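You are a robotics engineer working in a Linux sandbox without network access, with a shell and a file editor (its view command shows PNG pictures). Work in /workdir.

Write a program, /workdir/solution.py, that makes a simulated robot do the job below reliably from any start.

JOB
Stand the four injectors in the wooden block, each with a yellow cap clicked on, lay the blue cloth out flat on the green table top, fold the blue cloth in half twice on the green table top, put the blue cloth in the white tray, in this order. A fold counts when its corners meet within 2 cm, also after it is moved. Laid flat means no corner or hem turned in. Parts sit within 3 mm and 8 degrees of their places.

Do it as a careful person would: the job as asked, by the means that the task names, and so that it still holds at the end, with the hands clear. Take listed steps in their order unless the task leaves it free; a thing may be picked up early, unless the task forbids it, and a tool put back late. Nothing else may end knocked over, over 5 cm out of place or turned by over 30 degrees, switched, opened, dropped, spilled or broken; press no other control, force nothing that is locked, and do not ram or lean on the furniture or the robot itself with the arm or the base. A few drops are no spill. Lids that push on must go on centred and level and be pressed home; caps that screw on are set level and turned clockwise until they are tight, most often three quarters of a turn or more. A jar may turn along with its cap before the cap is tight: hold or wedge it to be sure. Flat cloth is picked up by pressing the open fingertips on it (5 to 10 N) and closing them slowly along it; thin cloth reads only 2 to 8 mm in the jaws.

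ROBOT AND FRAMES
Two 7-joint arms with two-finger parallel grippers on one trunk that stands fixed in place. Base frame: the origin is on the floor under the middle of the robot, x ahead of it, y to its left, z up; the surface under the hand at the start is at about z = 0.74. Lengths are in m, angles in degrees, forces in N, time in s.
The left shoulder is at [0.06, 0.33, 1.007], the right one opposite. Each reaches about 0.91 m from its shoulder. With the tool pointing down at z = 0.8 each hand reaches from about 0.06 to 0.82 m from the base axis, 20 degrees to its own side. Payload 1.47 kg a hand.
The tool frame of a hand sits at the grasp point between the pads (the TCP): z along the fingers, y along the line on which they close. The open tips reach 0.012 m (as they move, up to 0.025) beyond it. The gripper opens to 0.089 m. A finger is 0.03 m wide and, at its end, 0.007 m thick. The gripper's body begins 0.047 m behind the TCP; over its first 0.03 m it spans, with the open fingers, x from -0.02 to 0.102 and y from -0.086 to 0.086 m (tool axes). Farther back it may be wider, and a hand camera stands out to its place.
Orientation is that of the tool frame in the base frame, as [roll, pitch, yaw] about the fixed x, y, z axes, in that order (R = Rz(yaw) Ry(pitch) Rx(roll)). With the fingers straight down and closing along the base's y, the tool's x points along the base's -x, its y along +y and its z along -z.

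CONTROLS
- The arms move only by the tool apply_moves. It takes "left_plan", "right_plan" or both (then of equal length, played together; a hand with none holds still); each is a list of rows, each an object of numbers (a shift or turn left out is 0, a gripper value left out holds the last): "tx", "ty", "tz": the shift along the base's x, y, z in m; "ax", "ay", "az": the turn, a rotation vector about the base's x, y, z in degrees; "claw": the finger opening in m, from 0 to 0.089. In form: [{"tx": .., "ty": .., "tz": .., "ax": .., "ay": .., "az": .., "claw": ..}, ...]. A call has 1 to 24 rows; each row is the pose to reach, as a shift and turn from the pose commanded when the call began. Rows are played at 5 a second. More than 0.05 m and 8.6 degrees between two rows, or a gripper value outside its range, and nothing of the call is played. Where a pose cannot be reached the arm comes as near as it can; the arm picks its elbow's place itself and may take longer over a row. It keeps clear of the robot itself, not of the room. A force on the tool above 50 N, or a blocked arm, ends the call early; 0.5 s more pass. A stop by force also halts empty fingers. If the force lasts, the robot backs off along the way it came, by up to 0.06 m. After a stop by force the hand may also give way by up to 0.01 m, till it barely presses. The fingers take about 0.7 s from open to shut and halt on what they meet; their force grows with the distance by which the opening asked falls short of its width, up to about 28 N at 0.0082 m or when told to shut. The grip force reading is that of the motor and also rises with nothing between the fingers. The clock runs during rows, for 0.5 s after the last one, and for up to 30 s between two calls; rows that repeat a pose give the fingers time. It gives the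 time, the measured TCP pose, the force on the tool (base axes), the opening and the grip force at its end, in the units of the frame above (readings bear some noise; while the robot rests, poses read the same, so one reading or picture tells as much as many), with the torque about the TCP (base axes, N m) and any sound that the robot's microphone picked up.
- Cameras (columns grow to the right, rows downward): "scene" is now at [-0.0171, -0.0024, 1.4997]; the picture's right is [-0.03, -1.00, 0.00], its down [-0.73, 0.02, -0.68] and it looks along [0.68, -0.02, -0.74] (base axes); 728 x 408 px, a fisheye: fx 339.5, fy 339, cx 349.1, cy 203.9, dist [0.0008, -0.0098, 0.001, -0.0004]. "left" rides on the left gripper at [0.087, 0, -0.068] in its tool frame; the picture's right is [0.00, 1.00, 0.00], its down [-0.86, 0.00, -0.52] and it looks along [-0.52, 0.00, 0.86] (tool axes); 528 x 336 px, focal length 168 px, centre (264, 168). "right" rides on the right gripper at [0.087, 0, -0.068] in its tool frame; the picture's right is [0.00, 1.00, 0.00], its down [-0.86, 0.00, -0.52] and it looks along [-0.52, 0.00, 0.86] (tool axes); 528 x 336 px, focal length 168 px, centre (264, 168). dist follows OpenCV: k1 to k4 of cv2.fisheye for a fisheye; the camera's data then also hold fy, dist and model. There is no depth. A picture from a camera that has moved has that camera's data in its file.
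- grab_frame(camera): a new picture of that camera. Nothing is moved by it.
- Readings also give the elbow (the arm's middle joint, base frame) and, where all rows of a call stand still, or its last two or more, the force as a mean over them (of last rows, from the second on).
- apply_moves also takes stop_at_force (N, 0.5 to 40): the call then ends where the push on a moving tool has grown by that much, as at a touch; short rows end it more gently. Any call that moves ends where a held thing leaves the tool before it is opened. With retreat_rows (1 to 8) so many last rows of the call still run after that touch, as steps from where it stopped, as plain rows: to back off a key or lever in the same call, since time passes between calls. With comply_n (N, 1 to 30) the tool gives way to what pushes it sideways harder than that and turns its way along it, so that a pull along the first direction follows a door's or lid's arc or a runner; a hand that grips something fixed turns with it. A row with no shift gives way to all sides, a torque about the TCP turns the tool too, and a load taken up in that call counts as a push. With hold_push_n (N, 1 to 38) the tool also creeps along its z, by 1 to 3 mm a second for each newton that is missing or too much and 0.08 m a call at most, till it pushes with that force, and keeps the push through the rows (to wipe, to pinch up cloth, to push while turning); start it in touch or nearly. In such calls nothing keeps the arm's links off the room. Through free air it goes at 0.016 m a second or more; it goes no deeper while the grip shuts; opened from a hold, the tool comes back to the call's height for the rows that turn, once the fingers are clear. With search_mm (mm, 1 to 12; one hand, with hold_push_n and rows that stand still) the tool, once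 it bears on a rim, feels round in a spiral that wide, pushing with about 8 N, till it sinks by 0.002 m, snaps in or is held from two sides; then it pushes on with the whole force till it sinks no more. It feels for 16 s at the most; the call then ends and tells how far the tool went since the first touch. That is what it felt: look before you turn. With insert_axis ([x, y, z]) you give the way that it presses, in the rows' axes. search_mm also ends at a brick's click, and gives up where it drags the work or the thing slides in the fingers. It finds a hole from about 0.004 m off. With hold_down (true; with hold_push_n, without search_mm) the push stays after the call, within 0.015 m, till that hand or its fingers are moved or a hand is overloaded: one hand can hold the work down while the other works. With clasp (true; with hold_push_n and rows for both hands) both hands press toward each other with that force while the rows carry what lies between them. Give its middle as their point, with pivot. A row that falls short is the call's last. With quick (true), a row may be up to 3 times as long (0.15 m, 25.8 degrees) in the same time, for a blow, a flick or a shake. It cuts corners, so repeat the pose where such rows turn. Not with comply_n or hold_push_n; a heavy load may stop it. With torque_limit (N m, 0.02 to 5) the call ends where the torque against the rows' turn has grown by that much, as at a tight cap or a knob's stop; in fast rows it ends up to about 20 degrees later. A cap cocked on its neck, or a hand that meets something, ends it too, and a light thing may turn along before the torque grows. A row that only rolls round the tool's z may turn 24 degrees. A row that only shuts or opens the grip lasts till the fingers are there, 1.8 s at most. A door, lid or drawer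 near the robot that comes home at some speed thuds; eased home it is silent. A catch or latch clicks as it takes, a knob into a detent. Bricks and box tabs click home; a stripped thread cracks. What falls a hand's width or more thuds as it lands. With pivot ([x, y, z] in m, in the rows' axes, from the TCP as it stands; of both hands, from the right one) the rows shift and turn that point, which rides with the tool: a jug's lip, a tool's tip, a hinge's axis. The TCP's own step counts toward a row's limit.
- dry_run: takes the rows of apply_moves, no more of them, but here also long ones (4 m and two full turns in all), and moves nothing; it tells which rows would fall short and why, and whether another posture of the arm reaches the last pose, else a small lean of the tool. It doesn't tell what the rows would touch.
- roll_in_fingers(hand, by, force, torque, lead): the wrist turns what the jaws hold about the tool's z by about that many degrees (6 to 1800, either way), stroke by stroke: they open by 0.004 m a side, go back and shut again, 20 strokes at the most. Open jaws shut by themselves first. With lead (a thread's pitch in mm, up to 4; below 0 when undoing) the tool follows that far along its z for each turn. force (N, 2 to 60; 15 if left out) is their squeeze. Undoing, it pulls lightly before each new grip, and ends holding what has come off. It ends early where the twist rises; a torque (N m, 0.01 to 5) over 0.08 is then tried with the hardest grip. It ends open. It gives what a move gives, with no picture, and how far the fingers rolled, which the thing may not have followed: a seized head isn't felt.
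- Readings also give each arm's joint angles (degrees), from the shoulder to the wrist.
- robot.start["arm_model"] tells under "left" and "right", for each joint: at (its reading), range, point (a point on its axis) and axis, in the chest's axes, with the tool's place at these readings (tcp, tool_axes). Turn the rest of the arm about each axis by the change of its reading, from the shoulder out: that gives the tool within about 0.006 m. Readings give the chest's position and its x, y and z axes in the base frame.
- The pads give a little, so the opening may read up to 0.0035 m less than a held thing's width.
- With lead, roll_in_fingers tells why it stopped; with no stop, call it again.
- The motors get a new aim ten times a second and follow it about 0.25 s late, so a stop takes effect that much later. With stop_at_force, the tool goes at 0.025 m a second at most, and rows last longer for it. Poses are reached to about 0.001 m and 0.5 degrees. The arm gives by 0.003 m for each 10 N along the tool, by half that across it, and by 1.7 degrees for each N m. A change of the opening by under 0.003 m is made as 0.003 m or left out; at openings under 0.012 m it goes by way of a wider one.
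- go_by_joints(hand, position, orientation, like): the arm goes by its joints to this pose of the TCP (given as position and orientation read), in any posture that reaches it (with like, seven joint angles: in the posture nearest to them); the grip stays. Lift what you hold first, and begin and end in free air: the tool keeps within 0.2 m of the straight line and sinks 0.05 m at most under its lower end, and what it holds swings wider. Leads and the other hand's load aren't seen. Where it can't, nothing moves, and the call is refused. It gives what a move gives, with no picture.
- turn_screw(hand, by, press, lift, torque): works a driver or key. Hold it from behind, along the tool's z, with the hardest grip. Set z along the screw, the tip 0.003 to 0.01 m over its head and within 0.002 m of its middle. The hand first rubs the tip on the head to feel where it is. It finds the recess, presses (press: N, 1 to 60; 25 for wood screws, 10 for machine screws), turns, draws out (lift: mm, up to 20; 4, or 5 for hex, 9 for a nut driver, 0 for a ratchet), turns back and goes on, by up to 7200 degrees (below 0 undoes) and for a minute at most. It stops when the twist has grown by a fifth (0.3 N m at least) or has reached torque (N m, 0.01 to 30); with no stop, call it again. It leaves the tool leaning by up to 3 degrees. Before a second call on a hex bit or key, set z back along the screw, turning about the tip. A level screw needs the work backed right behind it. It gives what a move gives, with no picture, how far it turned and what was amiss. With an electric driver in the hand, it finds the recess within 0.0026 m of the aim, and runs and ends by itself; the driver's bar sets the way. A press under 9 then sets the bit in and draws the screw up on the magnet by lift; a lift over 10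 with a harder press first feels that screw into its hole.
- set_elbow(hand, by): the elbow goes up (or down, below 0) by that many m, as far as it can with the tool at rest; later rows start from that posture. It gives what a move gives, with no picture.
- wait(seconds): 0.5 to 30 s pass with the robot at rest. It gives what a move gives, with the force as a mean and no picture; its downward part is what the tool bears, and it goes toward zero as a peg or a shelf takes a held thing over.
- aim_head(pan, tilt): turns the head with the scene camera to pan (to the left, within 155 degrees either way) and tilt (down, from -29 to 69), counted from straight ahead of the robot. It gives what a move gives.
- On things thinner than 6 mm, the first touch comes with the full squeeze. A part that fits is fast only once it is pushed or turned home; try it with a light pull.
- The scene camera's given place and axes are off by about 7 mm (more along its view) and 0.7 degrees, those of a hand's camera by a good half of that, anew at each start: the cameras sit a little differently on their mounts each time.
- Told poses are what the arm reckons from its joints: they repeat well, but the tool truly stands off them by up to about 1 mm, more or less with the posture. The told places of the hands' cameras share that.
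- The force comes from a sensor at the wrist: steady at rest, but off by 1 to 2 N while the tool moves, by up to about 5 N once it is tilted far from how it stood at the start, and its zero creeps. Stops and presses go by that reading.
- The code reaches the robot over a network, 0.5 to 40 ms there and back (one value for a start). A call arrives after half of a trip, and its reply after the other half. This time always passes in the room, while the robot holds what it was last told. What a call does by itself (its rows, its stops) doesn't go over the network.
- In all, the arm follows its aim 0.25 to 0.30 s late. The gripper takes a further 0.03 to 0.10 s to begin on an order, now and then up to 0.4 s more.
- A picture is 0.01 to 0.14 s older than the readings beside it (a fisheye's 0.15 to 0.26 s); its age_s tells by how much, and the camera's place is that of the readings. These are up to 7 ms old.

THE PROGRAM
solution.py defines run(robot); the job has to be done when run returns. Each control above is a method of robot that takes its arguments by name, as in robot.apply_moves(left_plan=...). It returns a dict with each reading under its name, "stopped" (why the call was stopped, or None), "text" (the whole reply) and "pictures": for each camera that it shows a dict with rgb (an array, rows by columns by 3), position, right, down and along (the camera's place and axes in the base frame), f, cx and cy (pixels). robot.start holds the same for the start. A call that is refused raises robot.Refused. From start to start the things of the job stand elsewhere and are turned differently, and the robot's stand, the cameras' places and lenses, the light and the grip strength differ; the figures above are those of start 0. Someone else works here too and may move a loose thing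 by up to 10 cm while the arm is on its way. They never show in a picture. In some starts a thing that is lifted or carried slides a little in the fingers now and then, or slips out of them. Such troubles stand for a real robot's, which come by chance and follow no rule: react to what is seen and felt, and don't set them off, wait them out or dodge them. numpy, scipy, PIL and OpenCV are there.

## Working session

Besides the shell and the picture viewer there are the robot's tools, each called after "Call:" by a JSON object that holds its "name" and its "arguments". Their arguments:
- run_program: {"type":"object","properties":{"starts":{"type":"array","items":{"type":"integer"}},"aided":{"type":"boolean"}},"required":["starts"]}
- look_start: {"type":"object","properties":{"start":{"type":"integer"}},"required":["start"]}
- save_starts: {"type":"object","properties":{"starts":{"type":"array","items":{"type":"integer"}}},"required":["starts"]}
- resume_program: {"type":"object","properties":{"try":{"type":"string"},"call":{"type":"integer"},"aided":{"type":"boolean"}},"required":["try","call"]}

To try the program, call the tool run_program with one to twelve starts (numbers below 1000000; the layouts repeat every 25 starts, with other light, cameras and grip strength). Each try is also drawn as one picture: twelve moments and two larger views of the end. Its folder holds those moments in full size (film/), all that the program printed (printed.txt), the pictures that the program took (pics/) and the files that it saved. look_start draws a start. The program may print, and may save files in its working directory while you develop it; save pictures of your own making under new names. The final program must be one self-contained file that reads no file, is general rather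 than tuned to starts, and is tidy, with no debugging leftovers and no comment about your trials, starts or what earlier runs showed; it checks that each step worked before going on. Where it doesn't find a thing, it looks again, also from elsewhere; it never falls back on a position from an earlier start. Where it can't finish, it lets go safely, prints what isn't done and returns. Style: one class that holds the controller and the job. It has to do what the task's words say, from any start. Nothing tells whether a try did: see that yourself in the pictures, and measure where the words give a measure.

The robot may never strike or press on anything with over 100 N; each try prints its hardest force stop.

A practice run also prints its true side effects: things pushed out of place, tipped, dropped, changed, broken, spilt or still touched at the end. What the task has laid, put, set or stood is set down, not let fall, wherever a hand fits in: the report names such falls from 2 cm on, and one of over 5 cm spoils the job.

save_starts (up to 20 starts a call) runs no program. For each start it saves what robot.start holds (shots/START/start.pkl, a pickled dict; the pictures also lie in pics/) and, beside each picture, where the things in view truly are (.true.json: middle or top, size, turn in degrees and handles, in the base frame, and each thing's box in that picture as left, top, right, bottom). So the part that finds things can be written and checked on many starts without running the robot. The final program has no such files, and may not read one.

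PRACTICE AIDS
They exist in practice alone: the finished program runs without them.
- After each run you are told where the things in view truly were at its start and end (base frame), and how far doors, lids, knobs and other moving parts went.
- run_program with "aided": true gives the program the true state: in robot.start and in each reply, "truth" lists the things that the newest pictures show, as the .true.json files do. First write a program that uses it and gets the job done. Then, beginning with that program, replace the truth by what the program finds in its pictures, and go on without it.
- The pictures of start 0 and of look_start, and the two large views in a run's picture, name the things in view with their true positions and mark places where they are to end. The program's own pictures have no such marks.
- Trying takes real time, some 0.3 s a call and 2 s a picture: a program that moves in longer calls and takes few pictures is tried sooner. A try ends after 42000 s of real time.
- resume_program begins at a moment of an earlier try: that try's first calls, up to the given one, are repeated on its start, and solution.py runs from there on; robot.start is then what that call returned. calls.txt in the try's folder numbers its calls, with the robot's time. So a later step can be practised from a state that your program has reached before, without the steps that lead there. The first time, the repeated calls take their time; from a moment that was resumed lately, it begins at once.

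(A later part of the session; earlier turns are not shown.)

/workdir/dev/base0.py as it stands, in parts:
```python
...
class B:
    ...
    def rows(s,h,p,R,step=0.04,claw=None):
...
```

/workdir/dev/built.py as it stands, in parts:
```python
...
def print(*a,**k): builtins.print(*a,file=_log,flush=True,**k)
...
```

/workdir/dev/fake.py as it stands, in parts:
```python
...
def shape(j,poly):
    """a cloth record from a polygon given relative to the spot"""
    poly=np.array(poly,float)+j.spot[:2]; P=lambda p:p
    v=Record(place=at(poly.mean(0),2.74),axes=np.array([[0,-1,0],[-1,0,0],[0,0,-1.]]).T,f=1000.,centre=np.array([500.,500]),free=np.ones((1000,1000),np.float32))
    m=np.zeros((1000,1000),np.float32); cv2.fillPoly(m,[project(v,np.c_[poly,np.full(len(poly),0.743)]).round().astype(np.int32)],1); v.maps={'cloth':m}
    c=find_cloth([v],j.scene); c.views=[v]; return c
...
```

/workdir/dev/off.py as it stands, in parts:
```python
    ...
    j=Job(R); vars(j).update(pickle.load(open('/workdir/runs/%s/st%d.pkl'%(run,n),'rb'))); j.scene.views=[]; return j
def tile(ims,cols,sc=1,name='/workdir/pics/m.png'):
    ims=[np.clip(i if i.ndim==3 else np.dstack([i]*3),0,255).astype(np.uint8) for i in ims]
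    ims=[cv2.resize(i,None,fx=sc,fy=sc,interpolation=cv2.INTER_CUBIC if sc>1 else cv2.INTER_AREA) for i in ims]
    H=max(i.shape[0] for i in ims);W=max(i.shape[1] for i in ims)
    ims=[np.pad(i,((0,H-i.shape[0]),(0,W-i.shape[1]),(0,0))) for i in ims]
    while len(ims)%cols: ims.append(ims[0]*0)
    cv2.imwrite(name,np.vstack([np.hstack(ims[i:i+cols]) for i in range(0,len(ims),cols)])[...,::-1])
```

Call:
{"name": "run_program", "arguments": {"starts": [1,2,3,4,5,6,8,13], "aided": true}}

```text
start 1: the program ran to its end; ended at 316 s after 163 calls; force stops 0; side effects: wiper on the floor; picture: runs/031_start1/film.png
truly, at the start (base frame, m): tested injector middle [0.57, 0.344, 0.802], turned -90.0 degrees; tested injector middle [0.57, 0.298, 0.802], turned -90.0 degrees; tested injector middle [0.57, 0.252, 0.802], turned -90.0 degrees; tested injector middle [0.57, 0.206, 0.802], turned -90.0 degrees; yellow dust cap middle [0.528, 0.278, 0.759], turned -95.0 degrees; yellow dust cap middle [0.524, 0.373, 0.759], turned 161.0 degrees; yellow dust cap middle [0.529, 0.33, 0.759], turned 143.0 degrees; yellow dust cap middle [0.407, 0.355, 0.759], turned 63.0 degrees; blue cloth middle [0.413, -0.366, 0.757], its own corners [[0.519, -0.292, 0.741], [0.479, -0.402, 0.741], [0.343, -0.378, 0.741], [0.331, -0.284, 0.741]], 29% lying open; green table top top [0.67, 0.09, 0.74], turned -90.0 degrees; cloth tray top [0.74, 0.275, 0.744], turned -90.0 degrees; carrying block middle [0.472, 0.275, 0.777], turned -90.0 degrees; injector board middle [0.48, 0.275, 0.77], turned -90.0 degrees; red peg middle [0.685, -0.255, 0.746], turned -4.0 degrees; orange t-shirt middle [0.463, 0.555, 0.783], its own corners (two of the hem, then the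 upper outer ends) [[0.344, 0.555, 0.749], [0.502, 0.571, 0.745], [0.364, 0.44, 0.756], [0.385, 0.636, 0.749]], the middle of its top edge [0.591, 0.484, 0.746], 14% lying open; yellow peg middle [0.685, -0.305, 0.746], turned 5.0 degrees
truly, at the end (base frame, m): tested injector middle [0.57, 0.344, 0.802], turned -90.0 degrees; tested injector middle [0.57, 0.298, 0.802], turned -90.0 degrees; tested injector middle [0.57, 0.252, 0.802], turned -90.0 degrees; tested injector middle [0.57, 0.206, 0.802], turned -90.0 degrees; yellow dust cap middle [0.528, 0.278, 0.759], turned -95.0 degrees; yellow dust cap middle [0.524, 0.373, 0.759], turned 161.0 degrees; yellow dust cap middle [0.529, 0.33, 0.759], turned 143.0 degrees; yellow dust cap middle [0.407, 0.355, 0.759], turned 63.0 degrees; blue cloth middle [0.277, -0.086, 0.019], its own corners [[0.272, -0.021, 0.011], [0.453, -0.074, 0.01], [0.249, 0.076, 0.011], [0.212, -0.144, 0.056]], 39% lying open; green table top top [0.67, 0.09, 0.74], turned -90.0 degrees; cloth tray top [0.74, 0.275, 0.744], turned -90.0 degrees; orange t-shirt middle [0.463, 0.555, 0.783], its own corners (two of the hem, then the upper outer ends) [[0.344, 0.555, 0.749], [0.502, 0.571, 0.745], [0.364, 0.44, 0.756], [0.385, 0.636, 0.749]], the middle of its top edge [0.591, 0.484, 0.746], 14% lying open; laundry tray middle [0.47, 0.547, 0.762], turned -90.0 degrees; carrying block middle [0.472, 0.275, 0.777], turned -90.0 degrees; red peg middle [0.685, -0.255, 0.746], turned -4.0 degrees; yellow peg middle [0.685, -0.305, 0.746], turned 5.0 degrees

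start 2: the program ran to its end; ended at 471 s after 236 calls; force stops 0; side effects: wiper on the floor; picture: runs/031_start2/film.png
truly, at the start (base frame, m): tested injector middle [0.52, 0.394, 0.802], turned -90.0 degrees; tested injector middle [0.48, 0.324, 0.765], turned 97.0 degrees; tested injector middle [0.52, 0.302, 0.802], turned -90.0 degrees; tested injector middle [0.521, 0.179, 0.753], turned -173.0 degrees; yellow dust cap middle [0.368, 0.358, 0.759], turned 149.0 degrees; yellow dust cap middle [0.357, 0.415, 0.759], turned 63.0 degrees; yellow dust cap middle [0.311, 0.294, 0.759], turned 176.0 degrees; yellow dust cap middle [0.323, 0.23, 0.759], turned -57.0 degrees; blue cloth middle [0.406, -0.314, 0.758], its own corners [[0.52, -0.283, 0.758], [0.464, -0.36, 0.741], [0.353, -0.352, 0.741], [0.396, -0.221, 0.742]], 25% lying open; green table top top [0.62, 0.14, 0.74], turned -90.0 degrees; cloth tray top [0.728, 0.294, 0.744], turned -103.0 degrees; orange t-shirt middle [0.412, 0.605, 0.782], its own corners (two of the hem, then the upper outer ends) [[0.294, 0.605, 0.749], [0.452, 0.621, 0.745], [0.314, 0.49, 0.756], [0.336, 0.686, 0.749]], the middle of its top edge [0.541, 0.534, 0.746], 14% lying open; laundry tray middle [0.42, 0.597, 0.762], turned -90.0 degrees; carrying block middle [0.422, 0.325, 0.777], turned -90.0 degrees; injector board middle [0.43, 0.325, 0.77], turned -90.0 degrees
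truly, at the end (base frame, m): tested injector middle [0.52, 0.394, 0.802], turned -90.0 degrees; tested injector middle [0.48, 0.324, 0.765], turned 97.0 degrees; tested injector middle [0.52, 0.302, 0.802], turned -90.0 degrees; tested injector middle [0.521, 0.179, 0.753], turned -173.0 degrees; yellow dust cap middle [0.368, 0.358, 0.759], turned 149.0 degrees; yellow dust cap middle [0.357, 0.415, 0.759], turned 63.0 degrees; yellow dust cap middle [0.311, 0.294, 0.759], turned 176.0 degrees; yellow dust cap middle [0.323, 0.23, 0.759], turned -57.0 degrees; blue cloth middle [0.279, -0.039, 0.014], its own corners [[0.219, 0.137, 0.001], [0.333, 0.016, 0.001], [0.292, -0.234, 0.005], [0.235, -0.053, 0.017]], 29% lying open; green table top top [0.62, 0.14, 0.74], turned -90.0 degrees; cloth tray top [0.728, 0.294, 0.744], turned -103.0 degrees; carrying block middle [0.422, 0.325, 0.777], turned -90.0 degrees; orange t-shirt middle [0.412, 0.605, 0.782], its own corners (two of the hem, then the upper outer ends) [[0.294, 0.605, 0.749], [0.452, 0.621, 0.745], [0.314, 0.49, 0.756], [0.336, 0.686, 0.749]], the middle of its top edge [0.541, 0.534, 0.746], 14% lying open; injector board middle [0.43, 0.325, 0.77], turned -90.0 degrees; laundry tray middle [0.42, 0.597, 0.762], turned -90.0 degrees

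start 3: the program ran to its end; ended at 529 s after 261 calls; force stops 0; side effects: none; picture: runs/031_start3/film.png
truly, at the start (base frame, m): tested injector middle [0.525, 0.381, 0.784], turned -92.0 degrees; tested injector middle [0.354, 0.3, 0.765], turned 85.0 degrees; tested injector middle [0.52, 0.252, 0.802], turned -90.0 degrees; tested injector middle [0.478, 0.138, 0.753], turned -114.0 degrees; yellow dust cap middle [0.311, 0.306, 0.759], turned 75.0 degrees; yellow dust cap middle [0.28, 0.247, 0.749], turned 88.0 degrees; yellow dust cap middle [0.285, 0.384, 0.748], turned 47.0 degrees; yellow dust cap middle [0.306, 0.201, 0.759], turned -95.0 degrees; blue cloth middle [0.438, -0.409, 0.759], its own corners [[0.553, -0.391, 0.76], [0.475, -0.46, 0.741], [0.374, -0.438, 0.741], [0.451, -0.324, 0.744]], 23% lying open; green table top top [0.62, 0.09, 0.74], turned -90.0 degrees; cloth tray top [0.695, 0.215, 0.744], turned -92.0 degrees; carrying block middle [0.422, 0.275, 0.777], turned -90.0 degrees; injector board middle [0.43, 0.275, 0.77], turned -90.0 degrees; red peg middle [0.635, -0.255, 0.746], turned -4.0 degrees; yellow peg middle [0.635, -0.305, 0.746], turned 5.0 degrees; orange t-shirt middle [0.413, 0.557, 0.783], its own corners (two of the hem, then the upper outer ends) [[0.294, 0.556, 0.749], [0.452, 0.573, 0.745], [0.315, 0.44, 0.756], [0.335, 0.637, 0.749]], the middle of its top edge [0.542, 0.486, 0.746], 14% lying open
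truly, at the end (base frame, m): tested injector middle [0.525, 0.381, 0.784], turned -92.0 degrees; tested injector middle [0.354, 0.3, 0.765], turned 85.0 degrees; tested injector middle [0.52, 0.252, 0.802], turned -90.0 degrees; tested injector middle [0.478, 0.138, 0.753], turned -114.0 degrees; yellow dust cap middle [0.311, 0.306, 0.759], turned 75.0 degrees; yellow dust cap middle [0.28, 0.247, 0.749], turned 88.0 degrees; yellow dust cap middle [0.285, 0.384, 0.748], turned 47.0 degrees; yellow dust cap middle [0.306, 0.201, 0.759], turned -95.0 degrees; blue cloth middle [0.371, -0.079, 0.745], its own corners [[0.303, -0.303, 0.745], [0.46, -0.066, 0.752], [0.325, 0.14, 0.741], [0.456, -0.107, 0.745]], 46% lying open; green table top top [0.62, 0.09, 0.74], turned -90.0 degrees; cloth tray top [0.695, 0.215, 0.744], turned -92.0 degrees; orange t-shirt middle [0.413, 0.557, 0.783], its own corners (two of the hem, then the upper outer ends) [[0.294, 0.556, 0.749], [0.452, 0.573, 0.745], [0.315, 0.44, 0.756], [0.335, 0.637, 0.749]], the middle of its top edge [0.542, 0.486, 0.746], 14% lying open; laundry tray middle [0.42, 0.548, 0.762], turned -90.0 degrees; carrying block middle [0.422, 0.275, 0.777], turned -90.0 degrees; injector board middle [0.43, 0.275, 0.77], turned -90.0 degrees; red peg middle [0.635, -0.255, 0.746], turned -4.0 degrees

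start 4: the program ran to its end; ended at 478 s after 239 calls; force stops 0; side effects: none; picture: runs/031_start4/film.png
truly, at the start (base frame, m): tested injector middle [0.623, 0.387, 0.764], turned 27.0 degrees; tested injector middle [0.633, 0.459, 0.764], turned -16.0 degrees; tested injector middle [0.67, 0.352, 0.802], turned -90.0 degrees; tested injector middle [0.67, 0.306, 0.802], turned -90.0 degrees; yellow dust cap middle [0.485, 0.444, 0.759], turned -90.0 degrees; yellow dust cap middle [0.459, 0.243, 0.747], turned 0.0 degrees; yellow dust cap middle [0.487, 0.239, 0.747], turned 27.0 degrees; blue cloth middle [0.543, -0.251, 0.763], its own corners [[0.652, -0.252, 0.753], [0.571, -0.303, 0.741], [0.498, -0.261, 0.741], [0.58, -0.164, 0.742]], 22% lying open; green table top top [0.77, 0.19, 0.74], turned -90.0 degrees; cloth tray top [0.84, 0.375, 0.744], turned -90.0 degrees; carrying block middle [0.572, 0.375, 0.777], turned -90.0 degrees; injector board middle [0.58, 0.375, 0.77], turned -90.0 degrees
truly, at the end (base frame, m):

start 5: the program ran to its end; ended at 435 s after 217 calls; force stops 0; side effects: none; picture: runs/031_start5/film.png
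truly, at the start (base frame, m): tested injector middle [0.57, 0.344, 0.802], turned -90.0 degrees; tested injector middle [0.57, 0.298, 0.802], turned -90.0 degrees; tested injector middle [0.57, 0.252, 0.802], turned -90.0 degrees; tested injector middle [0.57, 0.206, 0.802], turned -90.0 degrees; yellow dust cap middle [0.357, 0.352, 0.759], turned 44.0 degrees; yellow dust cap middle [0.392, 0.323, 0.759], turned -179.0 degrees; yellow dust cap middle [0.358, 0.251, 0.759], turned -65.0 degrees; yellow dust cap middle [0.534, 0.341, 0.759], turned -178.0 degrees; blue cloth middle [0.465, -0.365, 0.757], its own corners [[0.594, -0.367, 0.741], [0.509, -0.435, 0.741], [0.407, -0.371, 0.741], [0.472, -0.238, 0.741]], 30% lying open; green table top top [0.67, 0.09, 0.74], turned -90.0 degrees; cloth tray top [0.754, 0.264, 0.744], turned -95.0 degrees; carrying block middle [0.472, 0.275, 0.777], turned -90.0 degrees; injector board middle [0.48, 0.275, 0.77], turned -90.0 degrees
truly, at the end (base frame, m): tested injector middle [0.57, 0.344, 0.802], turned -90.0 degrees; tested injector middle [0.57, 0.298, 0.802], turned -90.0 degrees; tested injector middle [0.57, 0.252, 0.802], turned -90.0 degrees; tested injector middle [0.57, 0.206, 0.802], turned -90.0 degrees; yellow dust cap middle [0.357, 0.352, 0.759], turned 44.0 degrees; blue cloth middle [0.745, 0.277, 0.752], its own corners [[0.655, 0.199, 0.746], [0.682, 0.237, 0.749], [0.671, 0.222, 0.757], [0.655, 0.211, 0.748]], 28% lying open; green table top top [0.67, 0.09, 0.74], turned -90.0 degrees; cloth tray top [0.754, 0.264, 0.744], turned -95.0 degrees; white tray middle [0.754, 0.264, 0.751], turned -95.0 degrees; carrying block middle [0.472, 0.275, 0.777], turned -90.0 degrees; injector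 board middle [0.48, 0.275, 0.77], turned -90.0 degrees; folded orange t-shirt middle [0.796, 0.549, 0.769], turned -90.0 degrees; folded orange t-shirt middle [0.811, 0.548, 0.749], turned -92.0 degrees; orange t-shirt middle [0.463, 0.555, 0.783], its own corners (two of the hem, then the upper outer ends) [[0.344, 0.555, 0.749], [0.502, 0.571, 0.745], [0.364, 0.44, 0.756], [0.385, 0.636, 0.749]], the middle of its top edge [0.591, 0.484, 0.746], 14% lying open; laundry tray middle [0.47, 0.547, 0.762], turned -90.0 degrees

start 6: the program ran to its end; ended at 353 s after 177 calls; force stops 0; side effects: none; picture: runs/031_start6/film.png
truly, at the start (base frame, m): tested injector middle [0.283, 0.281, 0.765], turned 1.0 degrees; tested injector middle [0.47, 0.298, 0.802], turned -90.0 degrees; tested injector middle [0.431, 0.302, 0.765], turned -82.0 degrees; tested injector middle [0.29, 0.184, 0.764], turned 123.0 degrees; yellow dust cap middle [0.312, 0.333, 0.759], turned 59.0 degrees; yellow dust cap middle [0.48, 0.165, 0.747], turned -55.0 degrees; yellow dust cap middle [0.237, 0.203, 0.748], turned -90.0 degrees; yellow dust cap middle [0.251, 0.369, 0.759], turned -62.0 degrees; blue cloth middle [0.339, -0.38, 0.757], its own corners [[0.454, -0.371, 0.745], [0.395, -0.428, 0.741], [0.295, -0.393, 0.741], [0.236, -0.297, 0.741]], 29% lying open; green table top top [0.57, 0.09, 0.74], turned -90.0 degrees; cloth tray top [0.658, 0.263, 0.744], turned -88.0 degrees; carrying block middle [0.372, 0.275, 0.777], turned -90.0 degrees; injector board middle [0.38, 0.275, 0.77], turned -90.0 degrees; red peg middle [0.585, -0.255, 0.746], turned -4.0 degrees; yellow peg middle [0.585, -0.305, 0.746], turned 5.0 degrees
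truly, at the end (base frame, m): tested injector middle [0.283, 0.281, 0.765], turned 1.0 degrees; tested injector middle [0.47, 0.298, 0.802], turned -90.0 degrees; tested injector middle [0.431, 0.302, 0.765], turned -82.0 degrees; tested injector middle [0.29, 0.184, 0.764], turned 123.0 degrees; yellow dust cap middle [0.312, 0.333, 0.759], turned 59.0 degrees; yellow dust cap middle [0.48, 0.165, 0.747], turned -55.0 degrees; yellow dust cap middle [0.237, 0.203, 0.748], turned -90.0 degrees; yellow dust cap middle [0.251, 0.369, 0.759], turned -62.0 degrees; blue cloth middle [0.373, -0.074, 0.746], its own corners [[0.481, -0.149, 0.741], [0.307, -0.182, 0.741], [0.245, 0.084, 0.741], [0.545, 0.039, 0.741]], 70% lying open; green table top top [0.57, 0.09, 0.74], turned -90.0 degrees; cloth tray top [0.658, 0.263, 0.744], turned -88.0 degrees; orange t-shirt middle [0.363, 0.555, 0.783], its own corners (two of the hem, then the upper outer ends) [[0.244, 0.555, 0.749], [0.402, 0.571, 0.745], [0.264, 0.439, 0.756], [0.286, 0.636, 0.749]], the middle of its top edge [0.491, 0.484, 0.746], 14% lying open; laundry tray middle [0.37, 0.547, 0.762], turned -90.0 degrees; carrying block middle [0.372, 0.275, 0.777], turned -90.0 degrees; injector board middle [0.38, 0.275, 0.77], turned -90.0 degrees; red peg middle [0.585, -0.255, 0.746], turned -4.0 degrees

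start 8: the program ran to its end; ended at 468 s after 228 calls; force stops 0; side effects: none; picture: runs/031_start8/film.png
truly, at the start (base frame, m): tested injector middle [0.498, 0.36, 0.765], turned 11.0 degrees; tested injector middle [0.67, 0.348, 0.802], turned -90.0 degrees; tested injector middle [0.67, 0.302, 0.802], turned -90.0 degrees; tested injector middle [0.67, 0.256, 0.802], turned -90.0 degrees; yellow dust cap middle [0.45, 0.322, 0.759], turned -179.0 degrees; yellow dust cap middle [0.485, 0.238, 0.759], turned 19.0 degrees; yellow dust cap middle [0.436, 0.252, 0.747], turned -178.0 degrees; blue cloth middle [0.559, -0.36, 0.761], its own corners [[0.61, -0.28, 0.741], [0.6, -0.404, 0.741], [0.508, -0.378, 0.741], [0.596, -0.277, 0.748]], 20% lying open; green table top top [0.77, 0.14, 0.74], turned -90.0 degrees; cloth tray top [0.84, 0.325, 0.744], turned -90.0 degrees; orange t-shirt middle [0.563, 0.605, 0.783], its own corners (two of the hem, then the upper outer ends) [[0.444, 0.605, 0.749], [0.602, 0.621, 0.745], [0.464, 0.49, 0.756], [0.485, 0.686, 0.749]], the middle of its top edge [0.691, 0.534, 0.746], 14% lying open; laundry tray middle [0.57, 0.597, 0.762], turned -90.0 degrees; red peg middle [0.785, -0.205, 0.746], turned -4.0 degrees; yellow peg middle [0.785, -0.255, 0.746], turned 5.0 degrees
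truly, at the end (base frame, m): tested injector middle [0.498, 0.36, 0.765], turned 11.0 degrees; tested injector middle [0.67, 0.348, 0.802], turned -90.0 degrees; tested injector middle [0.67, 0.302, 0.802], turned -90.0 degrees; tested injector middle [0.67, 0.256, 0.802], turned -90.0 degrees; yellow dust cap middle [0.623, 0.33, 0.759], turned 81.0 degrees; yellow dust cap middle [0.45, 0.322, 0.759], turned -179.0 degrees; yellow dust cap middle [0.485, 0.238, 0.759], turned 19.0 degrees; yellow dust cap middle [0.436, 0.252, 0.747], turned -178.0 degrees; blue cloth middle [0.564, -0.106, 0.753], its own corners [[0.528, 0.077, 0.741], [0.608, -0.124, 0.741], [0.568, -0.27, 0.749], [0.651, -0.104, 0.741]], 30% lying open; green table top top [0.77, 0.14, 0.74], turned -90.0 degrees; cloth tray top [0.84, 0.325, 0.744], turned -90.0 degrees; carrying block middle [0.572, 0.325, 0.777], turned -90.0 degrees; injector board middle [0.58, 0.325, 0.77], turned -90.0 degrees; red peg middle [0.785, -0.205, 0.746], turned -4.0 degrees; yellow peg middle [0.785, -0.255, 0.746], turned 5.0 degrees; white tray middle [0.84, 0.325, 0.751], turned -90.0 degrees

start 13: the program ran to its end; ended at 252 s after 164 calls; force stops 0; side effects: none; picture: runs/031_start13/film.png
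truly, at the start (base frame, m): tested injector middle [0.67, 0.294, 0.802], turned -90.0 degrees; tested injector middle [0.67, 0.248, 0.802], turned -90.0 degrees; tested injector middle [0.67, 0.202, 0.802], turned -90.0 degrees; tested injector middle [0.67, 0.156, 0.802], turned -90.0 degrees; yellow dust cap middle [0.464, 0.317, 0.759], turned 75.0 degrees; yellow dust cap middle [0.458, 0.233, 0.759], turned 136.0 degrees; yellow dust cap middle [0.469, 0.177, 0.759], turned 54.0 degrees; blue cloth middle [0.558, -0.399, 0.757], its own corners [[0.683, -0.403, 0.741], [0.604, -0.473, 0.741], [0.48, -0.414, 0.741], [0.51, -0.272, 0.741]], 37% lying open; green table top top [0.77, 0.04, 0.74], turned -90.0 degrees; cloth tray top [0.871, 0.193, 0.744], turned -87.0 degrees; orange t-shirt middle [0.563, 0.505, 0.783], its own corners (two of the hem, then the upper outer ends) [[0.444, 0.505, 0.749], [0.602, 0.521, 0.745], [0.464, 0.39, 0.756], [0.485, 0.586, 0.749]], the middle of its top edge [0.691, 0.434, 0.746], 14% lying open; laundry tray middle [0.57, 0.497, 0.762], turned -90.0 degrees
truly, at the end (base frame, m): tested injector middle [0.67, 0.294, 0.802], turned -90.0 degrees; tested injector middle [0.67, 0.248, 0.802], turned -90.0 degrees; tested injector middle [0.67, 0.202, 0.802], turned -90.0 degrees; tested injector middle [0.67, 0.156, 0.802], turned -90.0 degrees; yellow dust cap middle [0.458, 0.233, 0.759], turned 136.0 degrees; blue cloth middle [0.604, -0.18, 0.761], its own corners [[0.735, -0.18, 0.743], [0.58, -0.196, 0.741], [0.485, -0.128, 0.743], [0.648, -0.12, 0.742]], 24% lying open; green table top top [0.77, 0.04, 0.74], turned -90.0 degrees; cloth tray top [0.871, 0.193, 0.744], turned -87.0 degrees; red peg middle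 [0.785, -0.305, 0.746], turned -4.0 degrees; carrying block middle [0.572, 0.225, 0.777], turned -90.0 degrees; injector board middle [0.58, 0.225, 0.77], turned -90.0 degrees; yellow peg middle [0.786, -0.355, 0.746], turned 5.0 degrees; peg tin middle [0.895, -0.325, 0.755], turned 0.0 degrees; white tray middle [0.871, 0.193, 0.751], turned -87.0 degrees
```

```bash
cd /workdir; cat > cl.sh <<'E'
#!/bin/bash
# condensed cloth log
python3 - "$@" <<'PY'
import sys,re,glob
for d in sorted(glob.glob('/workdir/runs/'+sys.argv[1]+'*')):
    print('==',d.split('/')[-1]); lo,hi=(int(x) for x in (sys.argv[2:4] or (0,99999))); n=0; taut=[]
    for l in open(d+'/log.txt'):
        l=re.sub(r'array|np.float64','',l.rstrip()); l=re.sub(r' +',' ',l).replace('[ ','[').replace(' ]',']')
        l=re.sub(r'(\.\d{4})\d+',r'\1',l).replace('; the commanded pose is now the measured one','').replace('apply_moves stopped in ','').replace('the held thing left the tool','LOST')
        if l.startswith(('cal',' File',' ^',' ~')) or l.endswith('can: row 1') or l.startswith(' elbow') or '^^' in l: continue
        m=re.search(r'#(\d+)',l); n=int(m[1]) if m else n
        if l.startswith(' taut'): w=l.split(); taut.append('%d:%.1f'%(float(w[1])*1000,float(w[2]))); continue
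        if taut and lo<=n<=hi: print(' taut',*(taut if len(taut)<5 else [taut[0],'..']+taut[-3:]))
        taut=[]
        if ' pinch ' in l: l=re.sub(r"[{}'():]|, 0\.\d+\]",'',l).replace('left','L').replace('right','R')
        if lo<=n<=hi: print(l[:170])
PY
E
chmod +x cl.sh; ./cl.sh 031_start5;  ./cl.sh 031_start1 | head -45
```

```text
== 031_start5
spot [0.01 -0.325 -0.012] 0.0400
#66 101s CLOTH 0.297 (-142,-321) (-78,-393) (100,-319) (-20,-189) | 0.3 0.804 (103,-316,1) (18,-384,1) (-84,-320,1) (-19,-187,1)
 #72 SHORT right 0.5643 [0.5618 -0.3675 0.7886] [-11.8 21.9 7.7 120.6 -4.7 37.9 2.8]
 #72 pinch R [0.562, -0.368, 356, 0.0036
#78 131s CLOTH 0.494 (-38,-309) (-20,-319) (88,-5) (-46,73) | 0.39 0.813 (-18,-256,51) (-8,-79,5) (-45,77,10) (5,-53,1)
 #83 pinch L [0.451, -0.007, -79, 0.0025
#92 164s CLOTH 0.575 (-140,-73) (-2,-203) (-6,225) (-16,237) | 0.54 0.791 (-2,-206,1) (-35,-60,2) (-19,226,51) (-43,-46,14)
 #97 pinch R [0.487, -0.224, 94, 0.0025
diag True
 taut 175:0.0 .. 196:0.4 199:0.9 201:1.4
#114 204s CLOTH 0.449 (-148,-227) (-140,-233) (-40,117) (-120,133) | 0.47 0.763 (-134,-228,13) (73,-13,4) (-109,218,23) (64,-28,2)
 #119 pinch R [0.519, -0.065, 358, 0.0011
tri True
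 taut 104:0.0 .. 125:0.0 128:0.4 131:1.5
lay True
#142 258s CLOTH 0.943 (-134,-177) (120,-151) (158,155) (-148,135) | 0.91 0.756 (-138,-177,1) (-149,140,1) (162,155,11) (75,-134,1)
 #148 pinch L [0.365, 0.064, -41, 0.0, R [0.376, -0.205, 51, 0.0029
relay False
#157 295s CLOTH 0.921 (-134,-177) (114,-153) (146,161) (-162,123) | 0.89 0.758 (-139,-178,1) (-163,127,1) (149,161,7) (71,-134,1)
 #163 pinch L [0.483, 0.073, -90, 0.0029, R [0.482, -0.198, -90, 0.0029
#166 320 hang1 (100,-165,68) (103,148,46) (106,172,52) (85,-138,49) w 0.0029 0.0029
#178 345s CLOTH 0.555 (-114,-157) (58,-139) (36,171) (-118,155) | 0.54 0.756 (22,-166,5) (39,149,1) (39,172,8) (59,-144,1)
 #185 SHORT left 0.4849 [0.4833 -0.0408 0.7883] [49.6 31.4 -9.2 105.4 6.6 44. -137.4]
 #185 pinch L [0.483, -0.041, -174, 0.0044
#190 380 hang2 (-54,-181,29) (-53,-221,66) (-68,-220,59) (-56,-183,46) w 0.004 0.0883
#192 383 laid2 (-88,-96,1) (-61,-73,8) (-76,-85,11) (-87,-63,8) w 0.004 0.0883
#202 402s CLOTH 0.289 (-86,-97) (72,-103) (96,21) (-52,69) | 0.28 0.775 (-88,-97,1) (-60,-74,8) (-75,-86,12) (-86,-64,9)
 #208 SHORT left 0.4936 [0.4919 -0.0116 0.7889] [35.2 29.1 3.4 108.6 -2.1 42.7 21.6]
 #208 pinch L [0.492, -0.012, -18, 0.0036
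#210 422 lift (-89,-49,1) (-60,-14,5) (-77,-25,9) (-86,-26,6) w 0.0036 0.0883
#212 427 intray (164,251,6) (191,290,9) (180,275,17) (164,262,8) w 0.0036 0.0883
tray [0.263 0.3141 0.022] -5.3725
#217 435s CLOTH 0.306 (166,251) (278,217) (350,381) (186,417) | 0.28 0.776 (164,250,6) (191,288,9) (180,273,17) (164,262,8)
DONE 217 435.4 1308.7578
== 031_start1
spot [0.005 -0.325 -0.012] 0.0400
#66 103s CLOTH 0.304 (-181,-359) (23,-337) (33,-245) (-153,-237) | 0.29 0.798 (34,-242,1) (-6,-352,1) (-142,-328,1) (-154,-234,1)
 #72 pinch R [0.494, -0.311, 34, 0.0024
#79 138s CLOTH 0.318 (-35,-281) (-21,-275) (-1,143) (-49,173) | 0.31 0.789 (-20,-257,49) (-39,-70,1) (-47,176,5) (-6,-75,1)
 #84 pinch L [0.445, 0.096, -81, 0.0027
#93 177s CLOTH 0.302 (-85,-75) (53,-143) (-19,223) (-27,215) | 0.28 0.795 (57,-149,8) (-40,-30,1) (-21,224,51) (-11,-70,1)
 #98 pinch R [0.516, -0.171, 311, 0.0035
#107 214s CLOTH 0.448 (-29,-283) (-21,-287) (49,155) (-63,81) | 0.4 0.802 (-18,-265,50) (-15,15,9) (43,163,10) (-79,-7,1)
 #112 SHORT left 0.5255 [0.5237 0.0817 0.7871] [3.7 28. 25.9 114.7 -18.5 41.2 -57.4]
 #112 pinch L [0.524, 0.082, -98, 0.0027
diag True
 taut 175:0.0 .. 192:0.4 195:0.7 198:1.1
#128 257s CLOTH 0.467 (-169,-235) (-159,-237) (-13,73) (-125,133) | 0.47 0.773 (-159,-237,8) (52,-28,1) (-108,211,33) (66,-29,1)
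 #133 pinch R [0.505, -0.076, 354, 0.0011
tri True
lay False
Traceback (most recent call last):
<run_path>.Trouble: the blue cloth is not to be seen on the table

== 031_start13
spot [0.015 -0.35 -0.012] 0.035
#70 108s CLOTH 0.373 (-153,-340) (23,-366) (83,-256) (-89,-148) | 0.37 0.796 (88,-276,1) (9,-346,1) (-115,-287,1) (-85,-145,1)
 #76 SHORT right 0.6509 [0.6492 -0.3863 0.7907] [-14.3 36. 10.4 97.6 -8.4 47.2 -6.9]
 #76 pinch R [0.649, -0.386, 7, 0.0043
#82 138s CLOTH 0.305 (-39,-306) (-29,-310) (91,-36) (-23,-8) | 0.27 0.814 (-21,-250,40) (-20,-138,2) (40,0,1) (94,-34,1)
 #84 TEXT left hand out of reach, approached as far as the arm can: row 2 (row 2: joint 7 at its end (1 is at the shoulder); short by 0.005 m and 6.0 degrees)
 #84 SHORT left [0.6482 -0.1493 0.8299] [0.6183 -0.0997 0.8682] [59.2 77.7 -84.1 39.7 77.5 95.7 175.5]
 #86 TEXT left hand out of reach, approached as far as the arm can: row 1 (row 1: joint 7 at its end (1 is at the shoulder); short by 0.009 m and 6.0 degrees)
 #86 SHORT left [0.6482 -0.1493 0.7699] [0.6174 -0.1011 0.8684] [59.8 82.2 -96.8 40.6 90.1 100.1 175.5]
 #89 pinch L [0.617, -0.102, -118, 0.0
diag False
tri False
lay False
 #91 TEXT left hand out of reach, approached as far as the arm can: row 1 (row 1: joint 7 at its end (1 is at the shoulder); short by 0.003 m and 0.0 degrees)
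 #91 SHORT left 0.6174 [0.6167 -0.0999 0.8788] [59.8 80.6 -95.2 40.3 88. 100.2 175.6]
 #91 SHORT right 0.5744 [0.5747 -0.3574 0.8201] [-4. 19.9 1.2 117.1 -1.1 42.9 87.9]
 #93 TEXT left hand out of reach, approached as far as the arm can: row 3 (row 3: joint 7 at its end (1 is at the shoulder); short by 0.012 m and 5.0 degrees)
 #93 SHORT left [0.3801 0.45 1.0872] [0.6127 -0.0941 0.881] [62.6 82.5 -100.2 45.8 91.9 102.2 175.3]
#100 168s CLOTH 0.293 (-45,-242) (-15,-252) (91,-30) (-21,10) | 0.28 0.813 (-46,-252,15) (-20,-138,3) (40,0,1) (94,-34,1)
 #102 TEXT left hand out of reach, approached as far as the arm can: row 3 (row 3: joint 7 at its end (1 is at the shoulder); short by 0.014 m and 6.0 degrees)
 #102 SHORT left [0.3801 0.45 1.0872] [0.6101 -0.0905 0.8818] [64.5 81. -97. 48.6 88. 100.7 175.6]
```

```bash
cd /workdir && for s in 2 3 4 6 8; do ./cl.sh 031_start$s | grep -v 'SHORT.* 0\.[0-9]* \[' | sed -E 's/^(#[0-9]+ [0-9]+s CLOTH [0-9.]+) .*\|/\1/; s/TEXT (left|right) hand out of reach, approached as far as the arm can: //' | cut -c1-120; done
```

```text
== 031_start2
spot [0.01 -0.325 -0.012] 0.0400
#67 103s CLOTH 0.253 0.25 0.798 (80,-284,18) (24,-361,1) (-87,-353,1) (-44,-222,2)
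 #73 pinch R [0.492, -0.296, 22, 0.0041
#80 134s CLOTH 0.315 0.25 0.814 (-20,-266,52) (-11,-117,1) (-13,23,6) (60,-16,1)
 #85 pinch L [0.425, -0.008, -100, 0.0036
#94 169s CLOTH 0.319 0.29 0.798 (37,-77,1) (29,46,3) (32,183,1) (20,189,2)
 #100 pinch R [0.451, -0.055, 134, 0.0028
#109 209s CLOTH 0.456 0.43 0.79 (-19,-263,41) (-87,-28,1) (-40,172,4) (-19,-25,1)
 #114 pinch L [0.395, 0.142, -95, 0.0032
diag True
 taut 175:0.0 .. 195:0.3 198:0.7 201:1.1
#131 255s CLOTH 0.454 0.48 0.771 (-121,-236,1) (74,-22,4) (-111,211,31) (57,8,1)
 #136 pinch R [0.467, -0.017, 356, 0.0
tri False
lay False
#151 289s CLOTH 0.490 0.5 0.762 (-115,-235,1) (77,-20,4) (-111,212,22) (58,17,1)
 #158 pinch R [0.33 , 0.194, -86, 0.0032
#165 327s CLOTH 0.366 0.32 0.802 (-68,151,2) (-83,43,17) (-20,-246,62) (-27,23,10)
 #170 pinch L [0.379, 0.123, -76, 0.0036
#180 368s CLOTH 0.493 0.42 0.801 (-21,219,41) (-24,-34,7) (-107,-203,1) (29,-21,1)
 #185 pinch R [0.333, -0.169, 93, 0.0032
diag True
 taut 174:0.0 .. 196:0.3 198:0.6 201:0.8
#202 412s CLOTH 0.456 0.48 0.772 (-112,212,13) (56,-13,4) (-128,-239,13) (75,-26,8)
 #207 pinch R [0.469, -0.022, 357, 0.0013
tri True
lay False
Traceback (most recent call last):
<run_path>.Trouble: the blue cloth is not to be seen on the table

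== 031_start3
spot [0.02 -0.35 -0.012] 0.0150
#67 103s CLOTH 0.235 0.23 0.798 (104,-318,20) (26,-387,1) (-75,-365,1) (2,-251,4)
 #73 pinch R [0.527, -0.405, 18, 0.0036
#80 134s CLOTH 0.393 0.31 0.808 (-15,-258,44) (-57,-109,9) (-60,67,1) (-16,-50,8)
 #85 pinch L [0.403, -0.017, -47, 0.0027
#94 172s CLOTH 0.394 0.42 0.802 (-4,-208,1) (26,-11,1) (-17,220,53) (1,-44,1)
 #100 pinch R [0.447, -0.249, 87, 0.0024
diag True
 taut 174:0.0 .. 195:0.8 198:0.8 201:1.3
#117 218s CLOTH 0.464 0.48 0.774 (-134,-226,1) (69,1,2) (-108,212,25) (86,-13,1)
 #122 pinch R [0.489, -0.085, 355, 0.0012
tri True
 taut 107:0.0 .. 125:-0.2 127:0.1 130:2.4
lay False
#150 275s CLOTH 0.905 0.87 0.759 (-134,-166,10) (-110,129,1) (164,154,7) (79,-134,1)
 #156 pinch R [0.335, -0.215, 44, 0.0027
#162 308s CLOTH 0.379 0.34 0.796 (-18,-261,55) (-25,-15,4) (29,86,4) (5,-29,1)
 #168 pinch L [0.458, -0.009, -131, 0.0045
#177 344s CLOTH 0.367 0.38 0.808 (63,-163,1) (-91,23,8) (-19,214,44) (-67,-19,6)
 #182 pinch R [0.493, -0.209, 303, 0.0027
#192 383s CLOTH 0.301 0.28 0.797 (-20,-259,53) (-70,28,7) (67,56,1) (-88,16,2)
 #198 pinch L [0.49 , -0.033, -142, 0.0033
#207 420s CLOTH 0.380 0.38 0.795 (32,-205,10) (-53,4,7) (-25,220,41) (-55,-18,1)
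 #213 pinch R [0.479, -0.246, 95, 0.0027
diag True
 taut 175:0.0 .. 196:0.5 199:0.8 202:1.1
#231 468s CLOTH 0.447 0.45 0.767 (-152,-229,4) (12,11,16) (-115,213,13) (6,-32,4)
 #236 pinch R [0.446, -0.102, 346, 0.0
tri False
lay False
#245 493s CLOTH 0.479 0.46 0.764 (-146,-230,5) (11,7,12) (-124,213,1) (7,-34,5)
 #248 row 19 (row 19: the arm would meet the other arm; short by 0.019 m and 2.0 degrees)
 #248 SHORT left [0.3194 -0.2704 0.8299] [0.3273 -0.1754 0.951] [27.8 25.8 42.2 92.7 -18.4 68.7 127.7]
 #249 row 1 (row 1: the arm would meet the other arm; short by 0.019 m and 1.0 degrees)
 #249 SHORT left [0.3194 -0.2704 0.7699] [0.3267 -0.1755 0.9506] [27.8 25.7 42.3 92.9 -18.3 68.5 127.6]
 #249 SHORT right [0.323 -0.2679 0.7699] [0.3228 -0.2685 0.825] [24.2 -25.7 -13.1 167.2 -8.5 38.5 -55.6]
 #252 pinch L [0.328, -0.175, 62, 0.0, R [0.323, -0.268, 75, 0.0
relay False
#261 530s CLOTH 0.478 0.46 0.764 (-146,-230,5) (11,7,12) (-124,213,1) (7,-34,5)
DONE 261 529.5 1712.2749
== 031_start4
spot [0.02 -0.34 -0.012] 0.0249
#68 106s CLOTH 0.225 0.22 0.809 (52,-286,13) (-29,-337,1) (-102,-295,1) (-20,-198,2)
 #74 pinch R [0.497, -0.307, 56, 0.0029
#80 135s CLOTH 0.350 0.29 0.808 (-45,27,1) (66,-78,1) (-41,-229,1) (-65,-57,3)
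 #85 pinch L [0.567, 0.032, -70, 0.0025
#94 174s CLOTH 0.447 0.43 0.792 (-20,224,52) (-74,-33,1) (17,-212,1) (-95,-70,1)
 #99 pinch R [0.616, -0.146, 100, 0.0029
diag True
 taut 175:0.0 .. 196:0.3 199:0.5 201:0.8
#116 218s CLOTH 0.456 0.11 1.022 (98,216,280) (107,-31,82) (100,-255,269) (94,-18,72)
 #122 pinch R [0.632, 0.014, 352, 0.0
tri False
lay False
#137 255s CLOTH 0.482 0.48 0.762 (-116,212,22) (82,-13,10) (-97,-232,14) (67,-11,1)
 #143 pinch R [0.494, 0.22 , -82, 0.0029
#149 287s CLOTH 0.327 0.48 0.762 (-115,212,21) (82,-13,10) (-97,-232,14) (67,-11,1)
 #155 pinch L [0.611, 0.146, -81, 0.0032
#164 324s CLOTH 0.430 0.48 0.762 (-115,212,21) (82,-13,10) (-97,-232,14) (67,-11,1)
 #169 pinch R [0.592, -0.131, 94, 0.0029
diag True
 taut 175:0.0 .. 196:0.6 199:0.9 202:1.4
#186 370s CLOTH 0.428 0.48 0.762 (-115,212,21) (82,-13,10) (-97,-232,14) (67,-11,1)
 #192 pinch R [0.603, 0.027, 357, 0.0014
tri True
 taut 95:0.0 .. 107:0.3 110:0.6 113:1.4
lay True
#214 421s CLOTH 0.605 0.48 0.762 (-115,212,21) (82,-13,10) (-97,-232,14) (67,-11,1)
 #220 pinch L [0.526, 0.101, -36, 0.0014, R [0.544, -0.087, 56, 0.004
 taut 79:0.0 .. 85:0.2 88:0.1 91:0.3
 #228 STOP row 3 (left hand): LOST
 taut 94:0.0
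 #229 SHORT left [0.4648 0.1281 0.77] [0.4647 0.1281 0.7701] [-117.5 -20.7 145. 131.9 22.4 32.7 -34.7]
 #229 SHORT right [0.4648 -0.0601 0.77] [0.4678 -0.0594 0.7748] [17.3 22.1 16.3 124.6 -11.2 34. -3.1]
relay False
#239 478s CLOTH 0.299 0.48 0.762 (-115,212,21) (82,-13,10) (-97,-232,14) (67,-11,1)
DONE 239 477.8 1527.0745
== 031_start6
spot [0.02 -0.33 -0.012] 0.0400
#67 105s CLOTH 0.302 0.29 0.795 (54,-316,5) (-5,-373,1) (-105,-338,1) (-164,-242,1)
 #73 pinch R [0.262, -0.33 , -43, 0.0021
 #75 STOP row 12 (right hand): LOST
diag False
tri False
lay False
#84 142s CLOTH 0.369 0.36 0.802 (-27,-209,5) (-4,-366,1) (-144,-250,1) (-166,-172,1)
 #90 pinch R [0.379, -0.394, 307, 0.0021
#97 176s CLOTH 0.430 0.37 0.79 (37,-35,5) (-10,-261,12) (-62,-83,1) (-96,92,1)
 #102 pinch L [0.319, 0.009, -63, 0.0031
#111 211s CLOTH 0.493 0.47 0.795 (-17,-5,13) (-87,-180,1) (-10,-8,14) (-12,214,38)
 #116 pinch R [0.331, -0.207, 60, 0.0021
diag True
 taut 172:0.0 .. 187:0.7 190:0.9 193:1.3
#132 254s CLOTH 0.465 0.47 0.773 (120,-10,1) (-80,-189,1) (100,-3,1) (-72,197,9)
 #137 pinch R [0.473, -0.063, 355, 0.0023
tri True
 taut 103:0.0 .. 115:0.4 118:0.5 121:1.6
lay True
#157 301s CLOTH 0.787 0.76 0.757 (165,-158,1) (-53,-87,1) (-131,76,5) (158,142,1)
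 #163 pinch L [0.289, 0.03 , -39, 0.0029, R [0.325, -0.156, 63, 0.0021
 taut 80:0.0 83:1.1
relay True
#177 353s CLOTH 0.728 0.7 0.773 (81,-94,1) (-93,-127,1) (-155,139,1) (145,94,1)
DONE 177 352.8 979.2872
== 031_start8
spot [0.015 -0.325 -0.012] 0.0400
#69 104s CLOTH 0.209 0.2 0.807 (15,-280,1) (5,-404,1) (-87,-378,1) (1,-277,8)
 #75 pinch R [0.543, -0.427, 272, 0.0043
#81 134s CLOTH 0.306 0.26 0.803 (-54,45,1) (16,-82,1) (-33,-182,19) (55,-54,6)
 #86 pinch L [0.545, 0.014, -78, 0.0029
#95 173s CLOTH 0.425 0.4 0.796 (-5,216,51) (-78,-35,1) (-103,-203,22) (55,32,1)
 #100 pinch R [0.498, -0.176, 65, 0.0036
diag True
 taut 174:0.0 .. 192:0.6 195:0.8 198:1.2
#116 215s CLOTH 0.481 0.5 0.767 (-97,209,21) (59,-23,1) (-137,-235,12) (81,-21,1)
 #122 pinch R [0.629, -0.02 , 357, 0.0
tri False
lay False
#137 252s CLOTH 0.511 0.5 0.759 (-104,213,16) (66,-16,1) (-117,-235,13) (89,-11,2)
 #143 pinch R [0.482, -0.212, 78, 0.0031
#149 284s CLOTH 0.429 0.38 0.802 (-120,169,15) (-2,-17,1) (-19,-253,62) (-4,-40,1)
 #154 pinch L [0.485, 0.14 , -62, 0.0031
#163 322s CLOTH 0.291 0.28 0.806 (-19,203,66) (21,-37,1) (-52,-147,1) (31,-32,2)
 #168 pinch R [0.555, -0.12 , 69, 0.0053
#177 356s CLOTH 0.342 0.31 0.794 (-27,102,22) (23,-123,1) (-16,-265,33) (37,-134,2)
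 #183 pinch L [0.56 , 0.067, -87, 0.0029
#192 397s CLOTH 0.261 0.24 0.804 (-26,220,64) (23,-44,1) (-56,-126,6) (25,-20,1)
 #198 pinch R [0.56 , -0.1 , 55, 0.0043
diag False
tri False
lay False
#213 442s CLOTH 0.308 0.3 0.781 (-67,77,1) (13,-124,1) (-27,-270,9) (56,-104,1)
 #215 row 13 (row 13: the arm would meet the other arm; short by 0.004 m and 1.0 degrees)
 #215 SHORT left [0.5332 0.0449 0.8299] [0.5213 0.1258 0.8792] [-12.3 11.7 35.6 121.9 -2.7 43.9 -43.6]
 #216 row 1 (row 1: the arm would meet the other arm; short by 0.02 m and 3.0 degrees)
 #216 row 1 (row 1: the arm would meet the other arm; short by 0.007 m and 1.0 degrees)
 #216 SHORT left [0.5332 0.0449 0.7699] [0.5213 0.1255 0.8791] [-12.4 11.6 35.7 122. -2.6 43.7 -43.7]
 #216 SHORT right [0.5261 0.0342 0.7699] [0.5326 0.012 0.8164] [11.1 33. 26.5 102.6 -12.3 45.3 87.6]
 #219 pinch L [0.516, 0.128, -84, 0.0, R [0.534, 0.013, -43, 0.0
relay False
 #222 STOP row 4 (left hand): the arm was blocked (hand on the other arm)
 #222 TEXT stops so far: 1
 #223 row 8 (row 8: the arm would meet the other arm; short by 0.005 m and 2.0 degrees)
 #223 TEXT stops so far: 1
 #223 SHORT right [0.5546 0.0669 1.0076] [0.5662 0.0269 0.9716] [19.8 19.2 23.4 98.6 -31.7 52. 78.5]
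 #224 TEXT stops so far: 1
 #226 TEXT stops so far: 1
 #226 SHORT right [0.5546 -0.0674 1.0076] [0.5422 -0.0415 1.0226] [11.3 -2.2 22.7 121.2 -23.9 34. 38.2]
 #227 TEXT stops so far: 1
#228 468s CLOTH 0.308 0.3 0.781 (-67,77,1) (13,-124,1) (-27,-270,9) (56,-104,1)
DONE 228 468.2 1530.7728
```

```bash
cd /workdir && cat > cm.sh <<'E'
#!/bin/bash
# montage of cloth pictures: cm.sh RUN scale starts...
python3 - "$@" <<'PY'
import sys,glob,cv2,numpy as np
run,sc=sys.argv[1],float(sys.argv[2]); rows=[]
for s in sys.argv[3:]:
    s,_,r=s.partition(':'); lo,hi=(int(x) for x in (r.split('-') if r else (0,9999)))
    ims=[]
    for f in sorted(glob.glob('/workdir/runs/%s_start%s/c0*.png'%(run,s))):
        n=int(f[-8:-4])
        if lo<=n<=hi:
            i=cv2.resize(cv2.imread(f)[10:235,15:-15],None,fx=sc,fy=sc,interpolation=cv2.INTER_AREA); cv2.putText(i,'%s:%d'%(s,n),(2,10),0,0.35,(0,255,255),1); ims.append(i)
    rows+=ims
cols=int(1500/rows[0].shape[1])
while len(rows)%cols: rows.append(rows[0]*0)
cv2.imwrite('/workdir/pics/m.png',np.vstack([np.hstack(rows[i:i+cols]) for i in range(0,len(rows),cols)]))
PY
E
chmod +x cm.sh; ./cm.sh 031 0.68 5:70-210 2:70-999 3:70-999 4:70-999 6:70-999 8:70-999
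```

```text
(no output)
```

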